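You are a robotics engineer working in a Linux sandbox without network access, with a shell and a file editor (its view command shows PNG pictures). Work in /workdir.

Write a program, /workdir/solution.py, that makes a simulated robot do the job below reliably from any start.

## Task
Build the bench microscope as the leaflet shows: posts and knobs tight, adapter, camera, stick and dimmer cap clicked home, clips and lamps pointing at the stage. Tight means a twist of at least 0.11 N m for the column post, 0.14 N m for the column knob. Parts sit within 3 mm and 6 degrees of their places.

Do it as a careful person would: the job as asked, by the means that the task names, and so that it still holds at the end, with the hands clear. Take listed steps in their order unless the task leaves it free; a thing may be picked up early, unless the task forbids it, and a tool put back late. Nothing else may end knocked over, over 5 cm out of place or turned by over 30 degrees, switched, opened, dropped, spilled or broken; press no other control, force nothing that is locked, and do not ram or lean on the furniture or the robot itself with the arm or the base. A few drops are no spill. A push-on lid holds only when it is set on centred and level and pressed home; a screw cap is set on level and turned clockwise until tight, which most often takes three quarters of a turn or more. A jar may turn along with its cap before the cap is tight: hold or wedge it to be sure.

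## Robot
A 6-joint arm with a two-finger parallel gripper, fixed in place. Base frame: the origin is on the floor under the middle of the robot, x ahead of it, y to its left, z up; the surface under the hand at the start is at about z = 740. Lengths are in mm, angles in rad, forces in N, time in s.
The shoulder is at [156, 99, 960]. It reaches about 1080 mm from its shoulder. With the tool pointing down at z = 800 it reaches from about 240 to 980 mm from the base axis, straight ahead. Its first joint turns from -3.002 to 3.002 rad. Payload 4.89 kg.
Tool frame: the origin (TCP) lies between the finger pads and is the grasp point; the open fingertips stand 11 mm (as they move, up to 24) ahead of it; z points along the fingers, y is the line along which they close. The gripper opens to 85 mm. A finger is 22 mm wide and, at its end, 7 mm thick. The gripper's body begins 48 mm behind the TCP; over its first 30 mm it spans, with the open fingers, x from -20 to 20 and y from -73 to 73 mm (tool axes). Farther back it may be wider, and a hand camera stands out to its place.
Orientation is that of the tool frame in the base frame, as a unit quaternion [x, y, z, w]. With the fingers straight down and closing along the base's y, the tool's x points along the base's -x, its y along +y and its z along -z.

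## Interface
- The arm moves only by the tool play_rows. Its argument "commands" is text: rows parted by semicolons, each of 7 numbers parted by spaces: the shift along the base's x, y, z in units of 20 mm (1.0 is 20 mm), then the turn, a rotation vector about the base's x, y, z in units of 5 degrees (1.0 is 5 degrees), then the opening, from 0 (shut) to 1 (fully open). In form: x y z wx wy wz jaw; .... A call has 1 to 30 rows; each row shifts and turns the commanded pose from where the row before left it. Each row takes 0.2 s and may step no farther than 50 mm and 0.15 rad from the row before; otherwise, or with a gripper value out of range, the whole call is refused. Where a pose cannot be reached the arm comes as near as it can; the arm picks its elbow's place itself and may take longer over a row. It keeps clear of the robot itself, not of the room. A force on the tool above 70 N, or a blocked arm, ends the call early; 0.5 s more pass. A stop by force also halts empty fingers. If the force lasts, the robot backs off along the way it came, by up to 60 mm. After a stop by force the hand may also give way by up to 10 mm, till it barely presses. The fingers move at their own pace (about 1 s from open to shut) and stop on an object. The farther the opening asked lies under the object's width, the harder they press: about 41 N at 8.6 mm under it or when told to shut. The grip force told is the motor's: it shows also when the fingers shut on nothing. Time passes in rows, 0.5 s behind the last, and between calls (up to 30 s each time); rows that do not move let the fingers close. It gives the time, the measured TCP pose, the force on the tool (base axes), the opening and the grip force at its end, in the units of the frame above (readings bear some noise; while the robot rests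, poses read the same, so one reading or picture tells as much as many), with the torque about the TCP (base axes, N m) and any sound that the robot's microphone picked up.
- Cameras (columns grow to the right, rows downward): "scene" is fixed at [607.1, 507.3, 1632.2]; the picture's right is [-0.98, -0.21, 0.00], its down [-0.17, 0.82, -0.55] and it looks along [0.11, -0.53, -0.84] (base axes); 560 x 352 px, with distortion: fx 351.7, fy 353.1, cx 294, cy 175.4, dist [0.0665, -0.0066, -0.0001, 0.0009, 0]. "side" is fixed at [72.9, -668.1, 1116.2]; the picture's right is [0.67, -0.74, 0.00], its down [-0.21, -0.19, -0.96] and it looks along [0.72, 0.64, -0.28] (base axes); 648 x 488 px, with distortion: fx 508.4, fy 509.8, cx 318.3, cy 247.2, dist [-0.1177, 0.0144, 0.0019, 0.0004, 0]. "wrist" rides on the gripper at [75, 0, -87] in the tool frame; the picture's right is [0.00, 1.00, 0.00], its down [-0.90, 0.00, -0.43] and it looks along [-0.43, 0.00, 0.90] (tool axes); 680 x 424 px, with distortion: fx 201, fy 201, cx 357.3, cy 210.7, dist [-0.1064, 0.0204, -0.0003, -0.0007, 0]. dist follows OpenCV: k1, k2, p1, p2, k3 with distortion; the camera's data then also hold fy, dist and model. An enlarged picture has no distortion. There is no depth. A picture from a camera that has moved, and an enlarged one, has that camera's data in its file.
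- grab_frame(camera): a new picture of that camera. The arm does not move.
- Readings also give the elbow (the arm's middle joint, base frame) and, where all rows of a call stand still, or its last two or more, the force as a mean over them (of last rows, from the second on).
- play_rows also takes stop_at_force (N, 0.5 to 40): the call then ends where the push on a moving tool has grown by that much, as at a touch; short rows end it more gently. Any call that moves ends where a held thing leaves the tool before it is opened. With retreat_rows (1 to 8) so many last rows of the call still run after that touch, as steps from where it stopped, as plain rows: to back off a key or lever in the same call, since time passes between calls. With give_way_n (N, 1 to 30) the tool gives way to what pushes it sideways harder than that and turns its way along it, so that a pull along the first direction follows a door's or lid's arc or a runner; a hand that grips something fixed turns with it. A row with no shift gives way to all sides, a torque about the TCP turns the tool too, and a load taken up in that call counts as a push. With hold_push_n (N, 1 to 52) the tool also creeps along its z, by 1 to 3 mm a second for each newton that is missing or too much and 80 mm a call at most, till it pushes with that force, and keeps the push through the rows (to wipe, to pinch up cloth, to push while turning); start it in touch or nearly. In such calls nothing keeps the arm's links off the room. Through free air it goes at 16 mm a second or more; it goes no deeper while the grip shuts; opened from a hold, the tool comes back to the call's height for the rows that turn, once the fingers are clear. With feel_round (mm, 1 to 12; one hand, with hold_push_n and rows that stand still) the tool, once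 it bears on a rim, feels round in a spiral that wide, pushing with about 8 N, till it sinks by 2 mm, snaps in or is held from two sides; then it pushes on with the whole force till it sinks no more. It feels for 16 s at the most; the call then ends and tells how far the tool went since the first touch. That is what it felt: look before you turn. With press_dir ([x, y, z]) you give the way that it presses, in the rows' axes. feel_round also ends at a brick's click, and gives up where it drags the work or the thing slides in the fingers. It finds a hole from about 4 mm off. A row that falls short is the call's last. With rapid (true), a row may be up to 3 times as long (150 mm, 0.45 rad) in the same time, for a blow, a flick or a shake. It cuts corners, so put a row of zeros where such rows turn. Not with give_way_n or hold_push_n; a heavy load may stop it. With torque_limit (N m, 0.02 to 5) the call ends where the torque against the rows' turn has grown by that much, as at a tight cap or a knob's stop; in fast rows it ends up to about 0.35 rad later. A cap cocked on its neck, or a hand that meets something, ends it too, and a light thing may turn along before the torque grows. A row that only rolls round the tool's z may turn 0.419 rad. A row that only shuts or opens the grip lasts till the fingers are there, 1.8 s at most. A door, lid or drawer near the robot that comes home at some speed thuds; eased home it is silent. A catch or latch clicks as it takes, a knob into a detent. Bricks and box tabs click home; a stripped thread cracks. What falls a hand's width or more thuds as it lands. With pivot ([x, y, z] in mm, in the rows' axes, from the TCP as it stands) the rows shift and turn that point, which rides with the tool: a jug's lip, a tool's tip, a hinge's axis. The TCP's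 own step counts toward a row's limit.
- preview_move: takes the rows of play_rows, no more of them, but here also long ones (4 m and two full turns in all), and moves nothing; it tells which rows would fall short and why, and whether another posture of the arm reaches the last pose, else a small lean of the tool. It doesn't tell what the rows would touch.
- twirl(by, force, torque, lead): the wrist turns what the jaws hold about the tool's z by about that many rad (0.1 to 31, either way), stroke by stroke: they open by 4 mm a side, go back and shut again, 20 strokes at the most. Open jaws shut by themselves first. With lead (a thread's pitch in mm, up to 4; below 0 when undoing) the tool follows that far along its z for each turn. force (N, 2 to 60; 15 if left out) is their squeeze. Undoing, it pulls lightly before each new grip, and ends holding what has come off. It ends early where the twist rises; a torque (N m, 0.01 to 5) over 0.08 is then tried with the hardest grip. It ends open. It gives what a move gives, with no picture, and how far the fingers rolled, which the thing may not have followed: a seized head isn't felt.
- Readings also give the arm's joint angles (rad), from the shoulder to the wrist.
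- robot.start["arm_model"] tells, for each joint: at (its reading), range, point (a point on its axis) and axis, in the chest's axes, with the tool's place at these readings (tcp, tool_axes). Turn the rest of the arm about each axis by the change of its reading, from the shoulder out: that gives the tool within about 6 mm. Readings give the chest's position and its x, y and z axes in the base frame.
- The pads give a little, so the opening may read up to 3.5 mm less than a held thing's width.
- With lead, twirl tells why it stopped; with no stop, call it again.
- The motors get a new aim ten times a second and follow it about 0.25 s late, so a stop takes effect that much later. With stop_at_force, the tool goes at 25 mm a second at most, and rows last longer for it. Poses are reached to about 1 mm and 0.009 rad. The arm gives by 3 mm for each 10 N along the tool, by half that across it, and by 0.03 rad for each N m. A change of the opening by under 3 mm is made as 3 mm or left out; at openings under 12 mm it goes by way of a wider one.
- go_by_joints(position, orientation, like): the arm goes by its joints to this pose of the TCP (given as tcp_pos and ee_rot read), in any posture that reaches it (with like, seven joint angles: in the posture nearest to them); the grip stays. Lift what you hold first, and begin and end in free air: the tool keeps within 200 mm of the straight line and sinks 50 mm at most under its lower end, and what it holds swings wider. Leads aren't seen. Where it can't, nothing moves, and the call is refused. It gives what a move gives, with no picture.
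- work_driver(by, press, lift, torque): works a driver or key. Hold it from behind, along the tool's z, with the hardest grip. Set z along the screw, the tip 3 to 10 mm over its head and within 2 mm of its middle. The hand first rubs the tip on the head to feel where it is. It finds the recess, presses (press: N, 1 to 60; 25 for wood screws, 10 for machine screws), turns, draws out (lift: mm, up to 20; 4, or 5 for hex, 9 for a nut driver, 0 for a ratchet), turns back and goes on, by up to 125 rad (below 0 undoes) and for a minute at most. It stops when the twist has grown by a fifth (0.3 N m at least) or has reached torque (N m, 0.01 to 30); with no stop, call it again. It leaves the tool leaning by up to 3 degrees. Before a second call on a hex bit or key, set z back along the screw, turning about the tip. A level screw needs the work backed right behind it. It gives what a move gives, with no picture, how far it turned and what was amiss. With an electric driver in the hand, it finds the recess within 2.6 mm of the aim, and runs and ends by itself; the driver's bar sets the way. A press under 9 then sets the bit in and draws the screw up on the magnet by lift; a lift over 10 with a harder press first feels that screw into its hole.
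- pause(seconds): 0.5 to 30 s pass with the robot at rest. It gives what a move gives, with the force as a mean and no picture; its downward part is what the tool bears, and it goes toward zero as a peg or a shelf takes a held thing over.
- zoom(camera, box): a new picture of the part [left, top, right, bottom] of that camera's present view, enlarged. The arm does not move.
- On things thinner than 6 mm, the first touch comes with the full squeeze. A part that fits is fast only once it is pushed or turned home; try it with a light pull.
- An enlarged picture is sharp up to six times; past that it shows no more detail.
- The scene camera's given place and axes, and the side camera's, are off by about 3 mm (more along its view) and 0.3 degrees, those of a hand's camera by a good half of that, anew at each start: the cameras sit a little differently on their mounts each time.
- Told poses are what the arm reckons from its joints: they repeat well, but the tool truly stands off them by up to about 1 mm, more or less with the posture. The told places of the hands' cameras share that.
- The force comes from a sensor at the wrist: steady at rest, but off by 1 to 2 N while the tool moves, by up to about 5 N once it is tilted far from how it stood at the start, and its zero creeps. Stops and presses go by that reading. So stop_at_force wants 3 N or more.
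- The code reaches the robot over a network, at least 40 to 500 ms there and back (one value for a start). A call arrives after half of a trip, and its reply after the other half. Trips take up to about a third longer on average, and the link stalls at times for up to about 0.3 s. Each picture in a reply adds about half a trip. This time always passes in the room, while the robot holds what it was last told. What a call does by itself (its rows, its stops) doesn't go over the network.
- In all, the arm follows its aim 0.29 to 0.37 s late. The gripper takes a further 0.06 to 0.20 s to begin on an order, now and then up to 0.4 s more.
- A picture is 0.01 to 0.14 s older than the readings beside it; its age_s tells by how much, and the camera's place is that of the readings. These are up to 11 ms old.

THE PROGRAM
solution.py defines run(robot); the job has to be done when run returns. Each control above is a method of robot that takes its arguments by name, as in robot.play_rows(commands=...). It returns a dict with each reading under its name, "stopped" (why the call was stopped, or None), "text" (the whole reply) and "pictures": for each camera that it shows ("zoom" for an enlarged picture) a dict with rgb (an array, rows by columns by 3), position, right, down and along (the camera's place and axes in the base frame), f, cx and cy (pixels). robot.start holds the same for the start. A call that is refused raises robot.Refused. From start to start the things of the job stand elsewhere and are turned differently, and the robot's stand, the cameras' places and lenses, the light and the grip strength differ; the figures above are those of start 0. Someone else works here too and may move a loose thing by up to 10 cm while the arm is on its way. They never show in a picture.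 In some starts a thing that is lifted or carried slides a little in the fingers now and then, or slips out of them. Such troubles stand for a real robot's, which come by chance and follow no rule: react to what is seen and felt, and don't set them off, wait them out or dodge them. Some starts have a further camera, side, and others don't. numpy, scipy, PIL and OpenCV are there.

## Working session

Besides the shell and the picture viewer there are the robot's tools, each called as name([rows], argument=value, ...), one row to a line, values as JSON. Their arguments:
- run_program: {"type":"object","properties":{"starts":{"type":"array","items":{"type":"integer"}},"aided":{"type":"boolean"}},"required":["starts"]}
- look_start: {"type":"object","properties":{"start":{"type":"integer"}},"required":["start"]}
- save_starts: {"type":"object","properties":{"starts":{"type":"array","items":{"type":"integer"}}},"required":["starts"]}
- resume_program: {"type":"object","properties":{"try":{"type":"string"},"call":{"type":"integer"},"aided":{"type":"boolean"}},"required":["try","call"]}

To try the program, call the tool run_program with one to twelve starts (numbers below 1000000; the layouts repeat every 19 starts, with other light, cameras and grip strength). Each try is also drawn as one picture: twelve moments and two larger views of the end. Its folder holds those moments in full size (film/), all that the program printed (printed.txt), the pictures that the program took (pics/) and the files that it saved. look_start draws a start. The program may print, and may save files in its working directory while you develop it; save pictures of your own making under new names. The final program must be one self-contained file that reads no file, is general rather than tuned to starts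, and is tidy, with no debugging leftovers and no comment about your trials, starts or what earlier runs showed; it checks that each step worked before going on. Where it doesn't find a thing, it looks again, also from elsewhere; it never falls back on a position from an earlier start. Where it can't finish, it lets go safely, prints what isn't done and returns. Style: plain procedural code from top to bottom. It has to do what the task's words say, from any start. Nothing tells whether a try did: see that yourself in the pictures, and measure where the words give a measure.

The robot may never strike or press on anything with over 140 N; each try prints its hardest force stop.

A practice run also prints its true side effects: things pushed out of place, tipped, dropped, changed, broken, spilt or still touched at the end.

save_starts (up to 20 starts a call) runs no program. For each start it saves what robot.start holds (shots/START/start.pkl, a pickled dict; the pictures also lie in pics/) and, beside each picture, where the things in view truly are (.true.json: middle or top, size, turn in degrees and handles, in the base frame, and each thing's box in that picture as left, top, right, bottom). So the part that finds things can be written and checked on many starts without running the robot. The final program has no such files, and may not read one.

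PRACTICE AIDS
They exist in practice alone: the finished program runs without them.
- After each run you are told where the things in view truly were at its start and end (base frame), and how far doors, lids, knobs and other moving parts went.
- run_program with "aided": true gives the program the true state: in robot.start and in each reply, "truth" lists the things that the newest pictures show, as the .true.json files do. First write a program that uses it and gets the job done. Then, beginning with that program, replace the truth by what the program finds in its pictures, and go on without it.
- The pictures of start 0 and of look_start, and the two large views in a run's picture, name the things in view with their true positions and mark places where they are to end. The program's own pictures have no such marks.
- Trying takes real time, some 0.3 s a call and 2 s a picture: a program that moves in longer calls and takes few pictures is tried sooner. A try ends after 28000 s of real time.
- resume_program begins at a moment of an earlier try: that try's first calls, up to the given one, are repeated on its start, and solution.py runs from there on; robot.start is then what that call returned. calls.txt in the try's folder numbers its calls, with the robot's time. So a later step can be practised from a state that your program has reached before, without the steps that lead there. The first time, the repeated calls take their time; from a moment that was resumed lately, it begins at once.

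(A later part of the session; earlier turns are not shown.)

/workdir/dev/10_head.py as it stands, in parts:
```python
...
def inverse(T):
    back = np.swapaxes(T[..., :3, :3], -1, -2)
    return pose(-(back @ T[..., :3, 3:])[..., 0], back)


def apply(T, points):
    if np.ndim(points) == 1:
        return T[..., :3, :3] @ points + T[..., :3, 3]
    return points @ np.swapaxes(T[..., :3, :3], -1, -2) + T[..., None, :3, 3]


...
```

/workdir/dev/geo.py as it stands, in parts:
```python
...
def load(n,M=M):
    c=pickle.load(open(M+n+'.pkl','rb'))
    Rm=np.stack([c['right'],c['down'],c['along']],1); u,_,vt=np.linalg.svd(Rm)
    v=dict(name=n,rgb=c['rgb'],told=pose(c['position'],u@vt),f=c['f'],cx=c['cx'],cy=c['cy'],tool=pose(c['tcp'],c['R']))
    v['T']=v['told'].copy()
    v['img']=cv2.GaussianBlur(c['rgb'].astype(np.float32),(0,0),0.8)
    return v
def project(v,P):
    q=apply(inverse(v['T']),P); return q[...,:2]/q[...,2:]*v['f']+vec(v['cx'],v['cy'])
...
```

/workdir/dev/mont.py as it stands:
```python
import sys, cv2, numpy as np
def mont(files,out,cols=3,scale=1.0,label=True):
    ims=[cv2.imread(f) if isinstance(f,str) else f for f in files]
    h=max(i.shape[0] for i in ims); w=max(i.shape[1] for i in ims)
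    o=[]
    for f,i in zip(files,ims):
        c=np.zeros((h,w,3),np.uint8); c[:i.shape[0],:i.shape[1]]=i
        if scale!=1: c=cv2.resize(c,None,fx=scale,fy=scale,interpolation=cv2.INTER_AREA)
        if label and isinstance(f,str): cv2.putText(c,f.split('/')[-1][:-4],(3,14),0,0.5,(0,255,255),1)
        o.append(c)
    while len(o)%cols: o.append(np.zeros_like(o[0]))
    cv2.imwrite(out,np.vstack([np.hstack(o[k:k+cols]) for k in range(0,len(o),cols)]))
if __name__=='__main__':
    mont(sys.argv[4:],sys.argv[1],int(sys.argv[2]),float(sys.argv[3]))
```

View /tmp/a.png

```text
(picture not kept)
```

```bash
cd /workdir; ls dev; cd dev; export OMP_NUM_THREADS=1 OPENBLAS_NUM_THREADS=1; cat > ortho.py <<'EOF'
from geo import *
import mont
def ortho(i):
    B,th,_=pickle.load(open(f'../data/{i}/truth.pkl','rb'))
    xs,ys=np.meshgrid(np.arange(-200,300,1.25),np.arange(-440,480,1.25),indexing='ij')
    P=np.stack([xs,ys,0*xs-18],-1).reshape(-1,3)+B
    best=np.full(len(P),1e9); out=np.zeros((len(P),3),np.uint8)
    for k in range(8):
        for c in 'slr':
            v=load(f'{c}{k}',f'../data/{i}/'); uv=project(v,P); q=apply(inverse(v['T']),P)
            ok=(uv[:,0]>0)&(uv[:,0]<679)&(uv[:,1]>0)&(uv[:,1]<423)&(q[:,1]/q[:,2]<0.12)
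            d=np.linalg.norm((P-v['T'][:3,3])[:,:2],axis=1)-(c!='s'); ok&=d<best
            best[ok]=d[ok]; out[ok]=v['rgb'][uv[ok,1].round().astype(int),uv[ok,0].round().astype(int),::-1]
    im=out.reshape(xs.shape+(3,)); cv2.putText(im,str(i),(5,25),0,1,(0,0,255),2); return im
ims=[ortho(i) for i in range(19)]
mont.mont(ims[:10],'/tmp/a.png',2); mont.mont(ims[10:],'/tmp/b.png',2)
EOF
python3 ortho.py
```

```text
10_head.py
20_solids.py
40_arm.py
cal0.pkl
geo.py
m1.py
m2.py
m3.py
mont.py
tri.py
x0.py
x1.pyTraceback (most recent call last):
  File "/workdir/dev/ortho.py", line 15, in <module>
    ims=[ortho(i) for i in range(19)]
         ~~~~~^^^
  File "/workdir/dev/ortho.py", line 13, in ortho
    best[ok]=d[ok]; out[ok]=v['rgb'][uv[ok,1].round().astype(int),uv[ok,0].round().astype(int),::-1]
                            ~~~~~~~~^^^^^^^^^^^^^^^^^^^^^^^^^^^^^^^^^^^^^^^^^^^^^^^^^^^^^^^^^^^^^^^^
IndexError: index 423 is out of bounds for axis 0 with size 423
```

View /tmp/a.png

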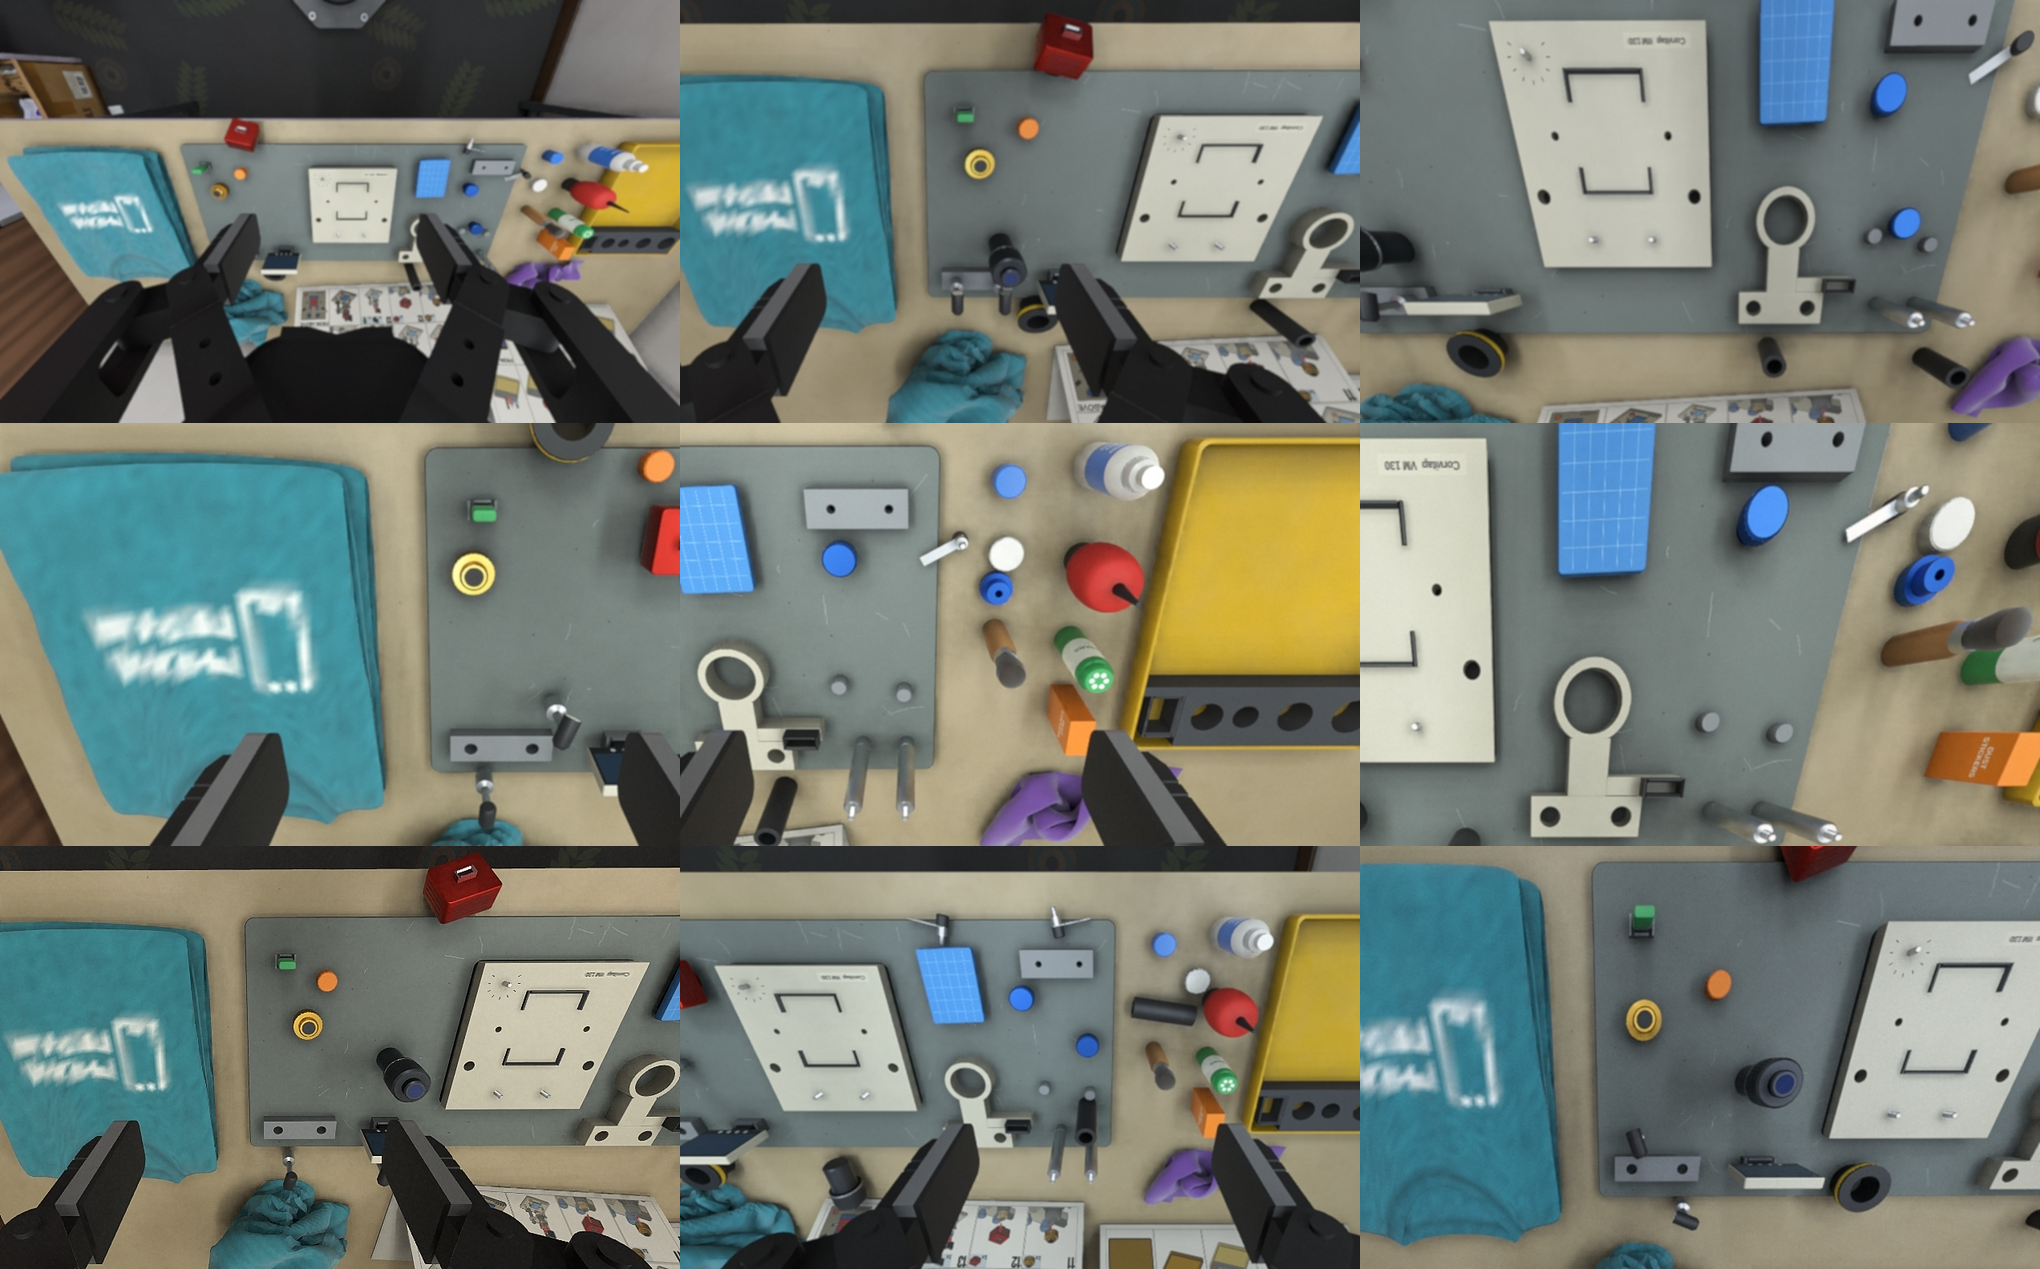

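View /tmp/b.png

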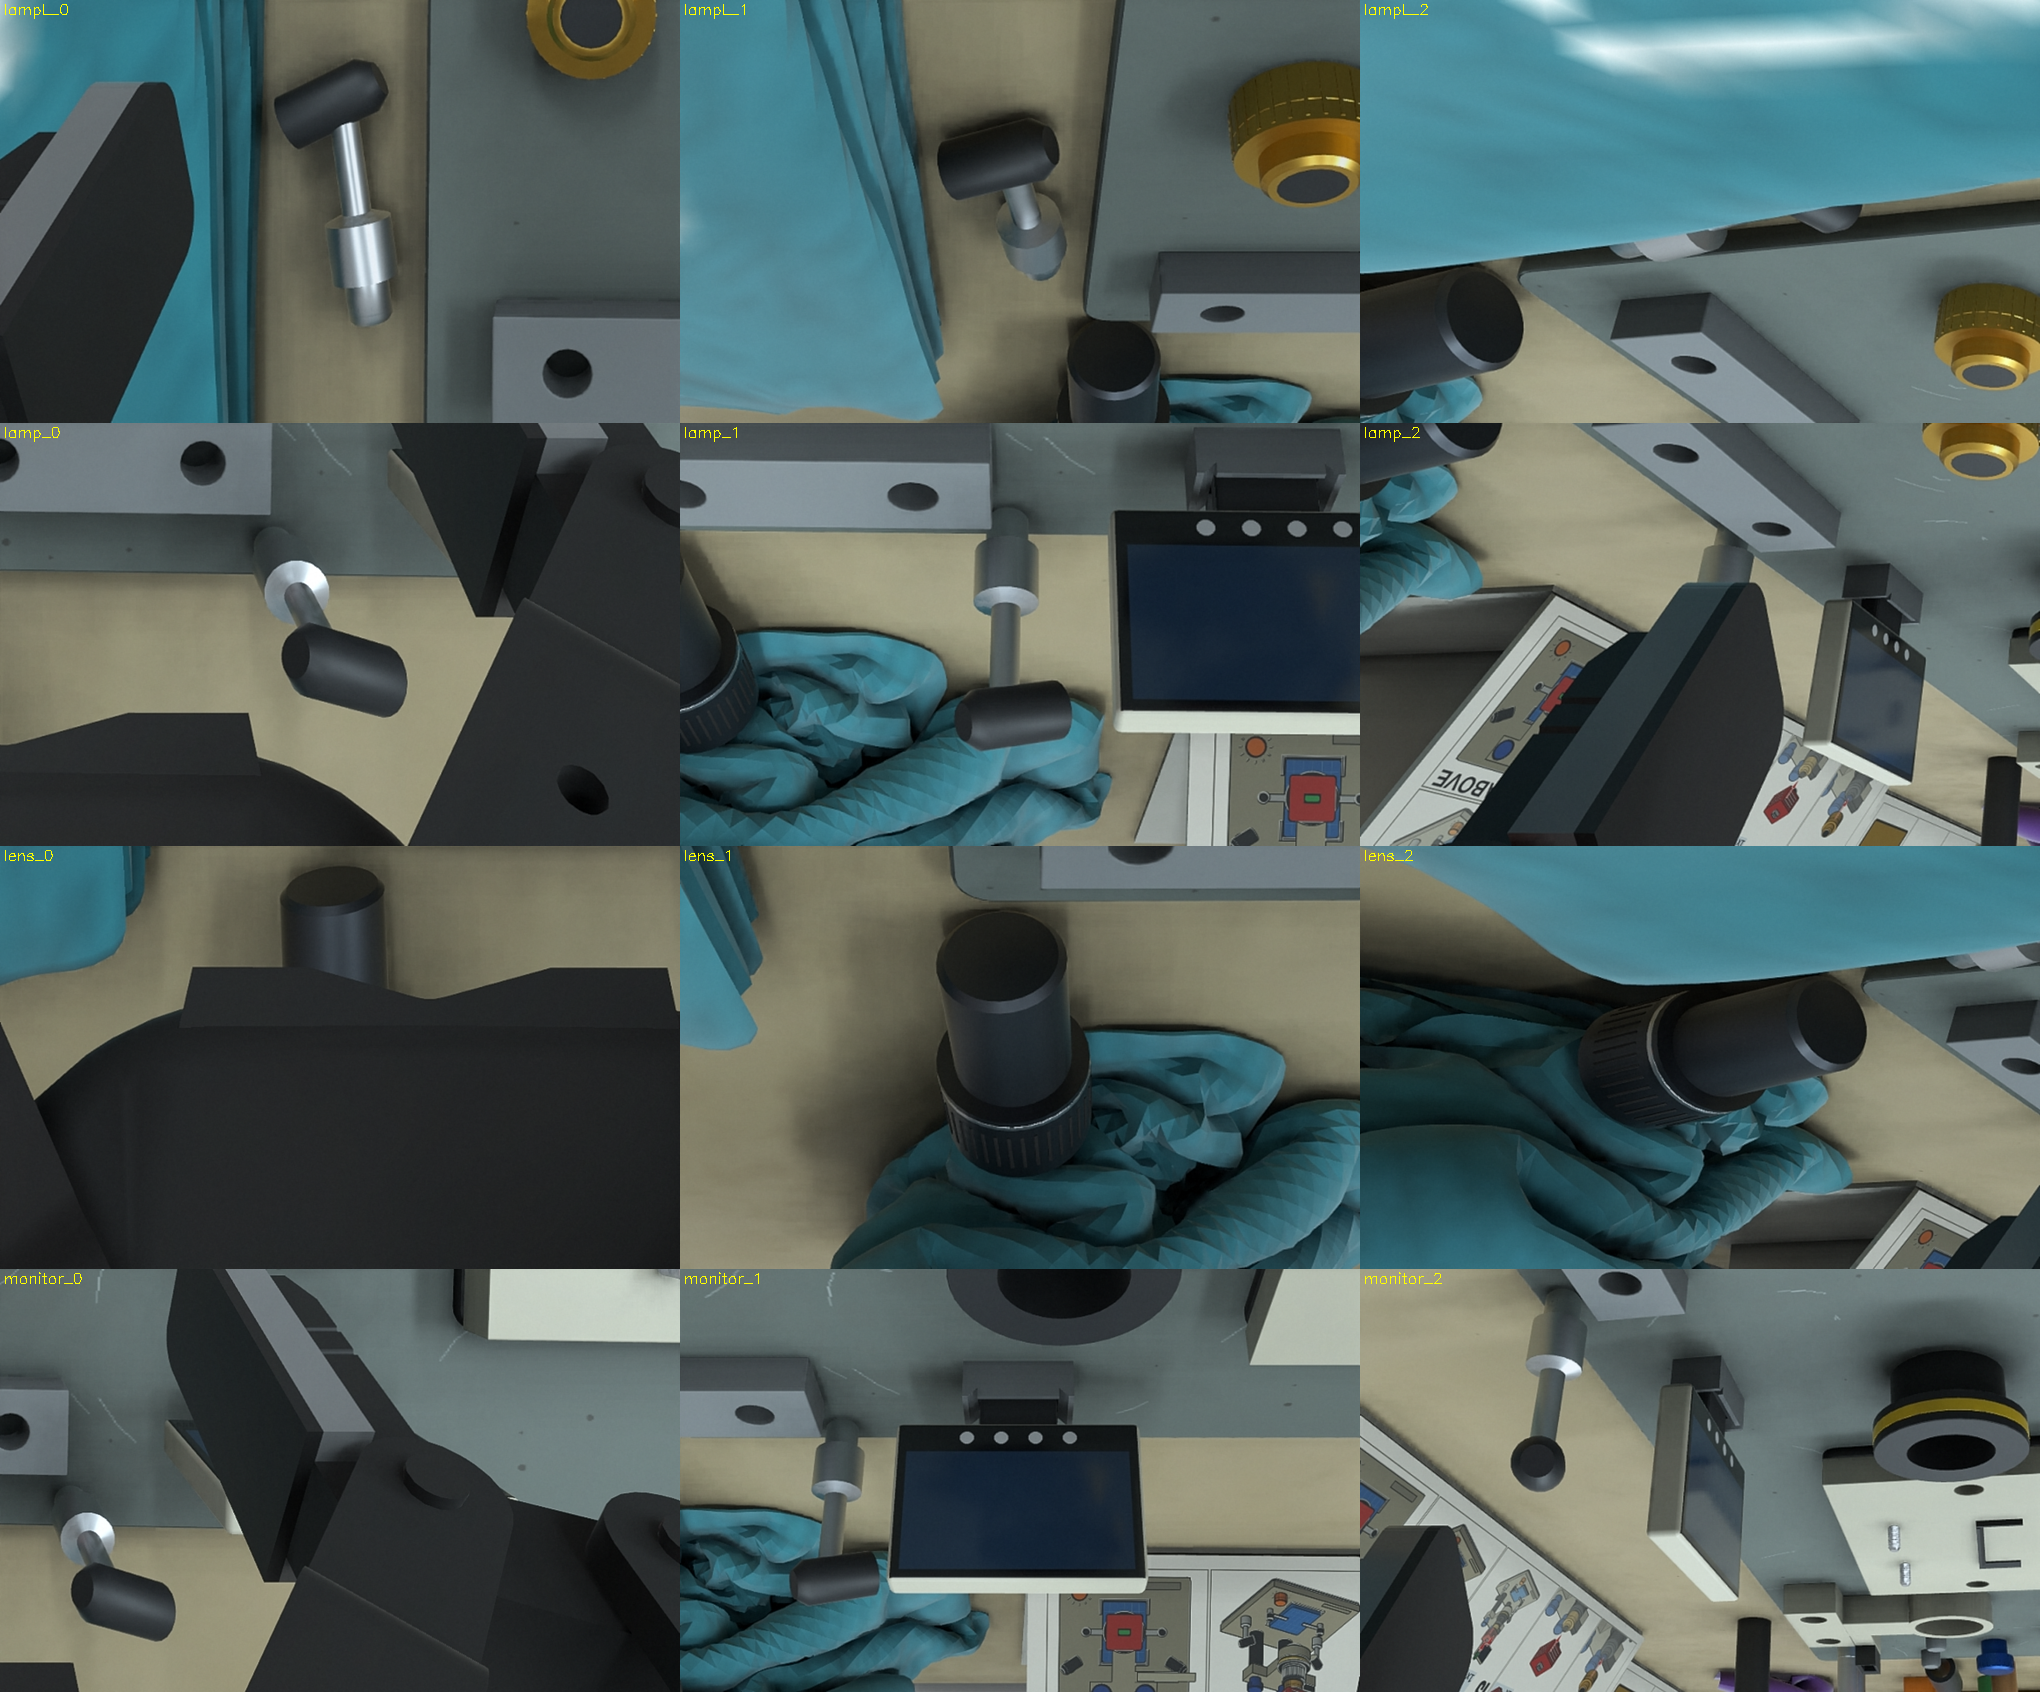

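```bash
cd /workdir; ls; ls dev; wc -l dev/*.py
```

```text
data
dev
pics
runs
shots
solution.py
start0
10_head.py
20_solids.py
40_arm.py
cal0.pkl
geo.py
m1.py
m2.py
m3.py
mont.py
ortho.py
tri.py
x0.py
x1.py
   83 dev/10_head.py
  110 dev/20_solids.py
   48 dev/40_arm.py
   95 dev/geo.py
   13 dev/m1.py
   38 dev/m2.py
   62 dev/m3.py
   14 dev/mont.py
   16 dev/ortho.py
   20 dev/tri.py
   59 dev/x0.py
   45 dev/x1.py
  603 total
```

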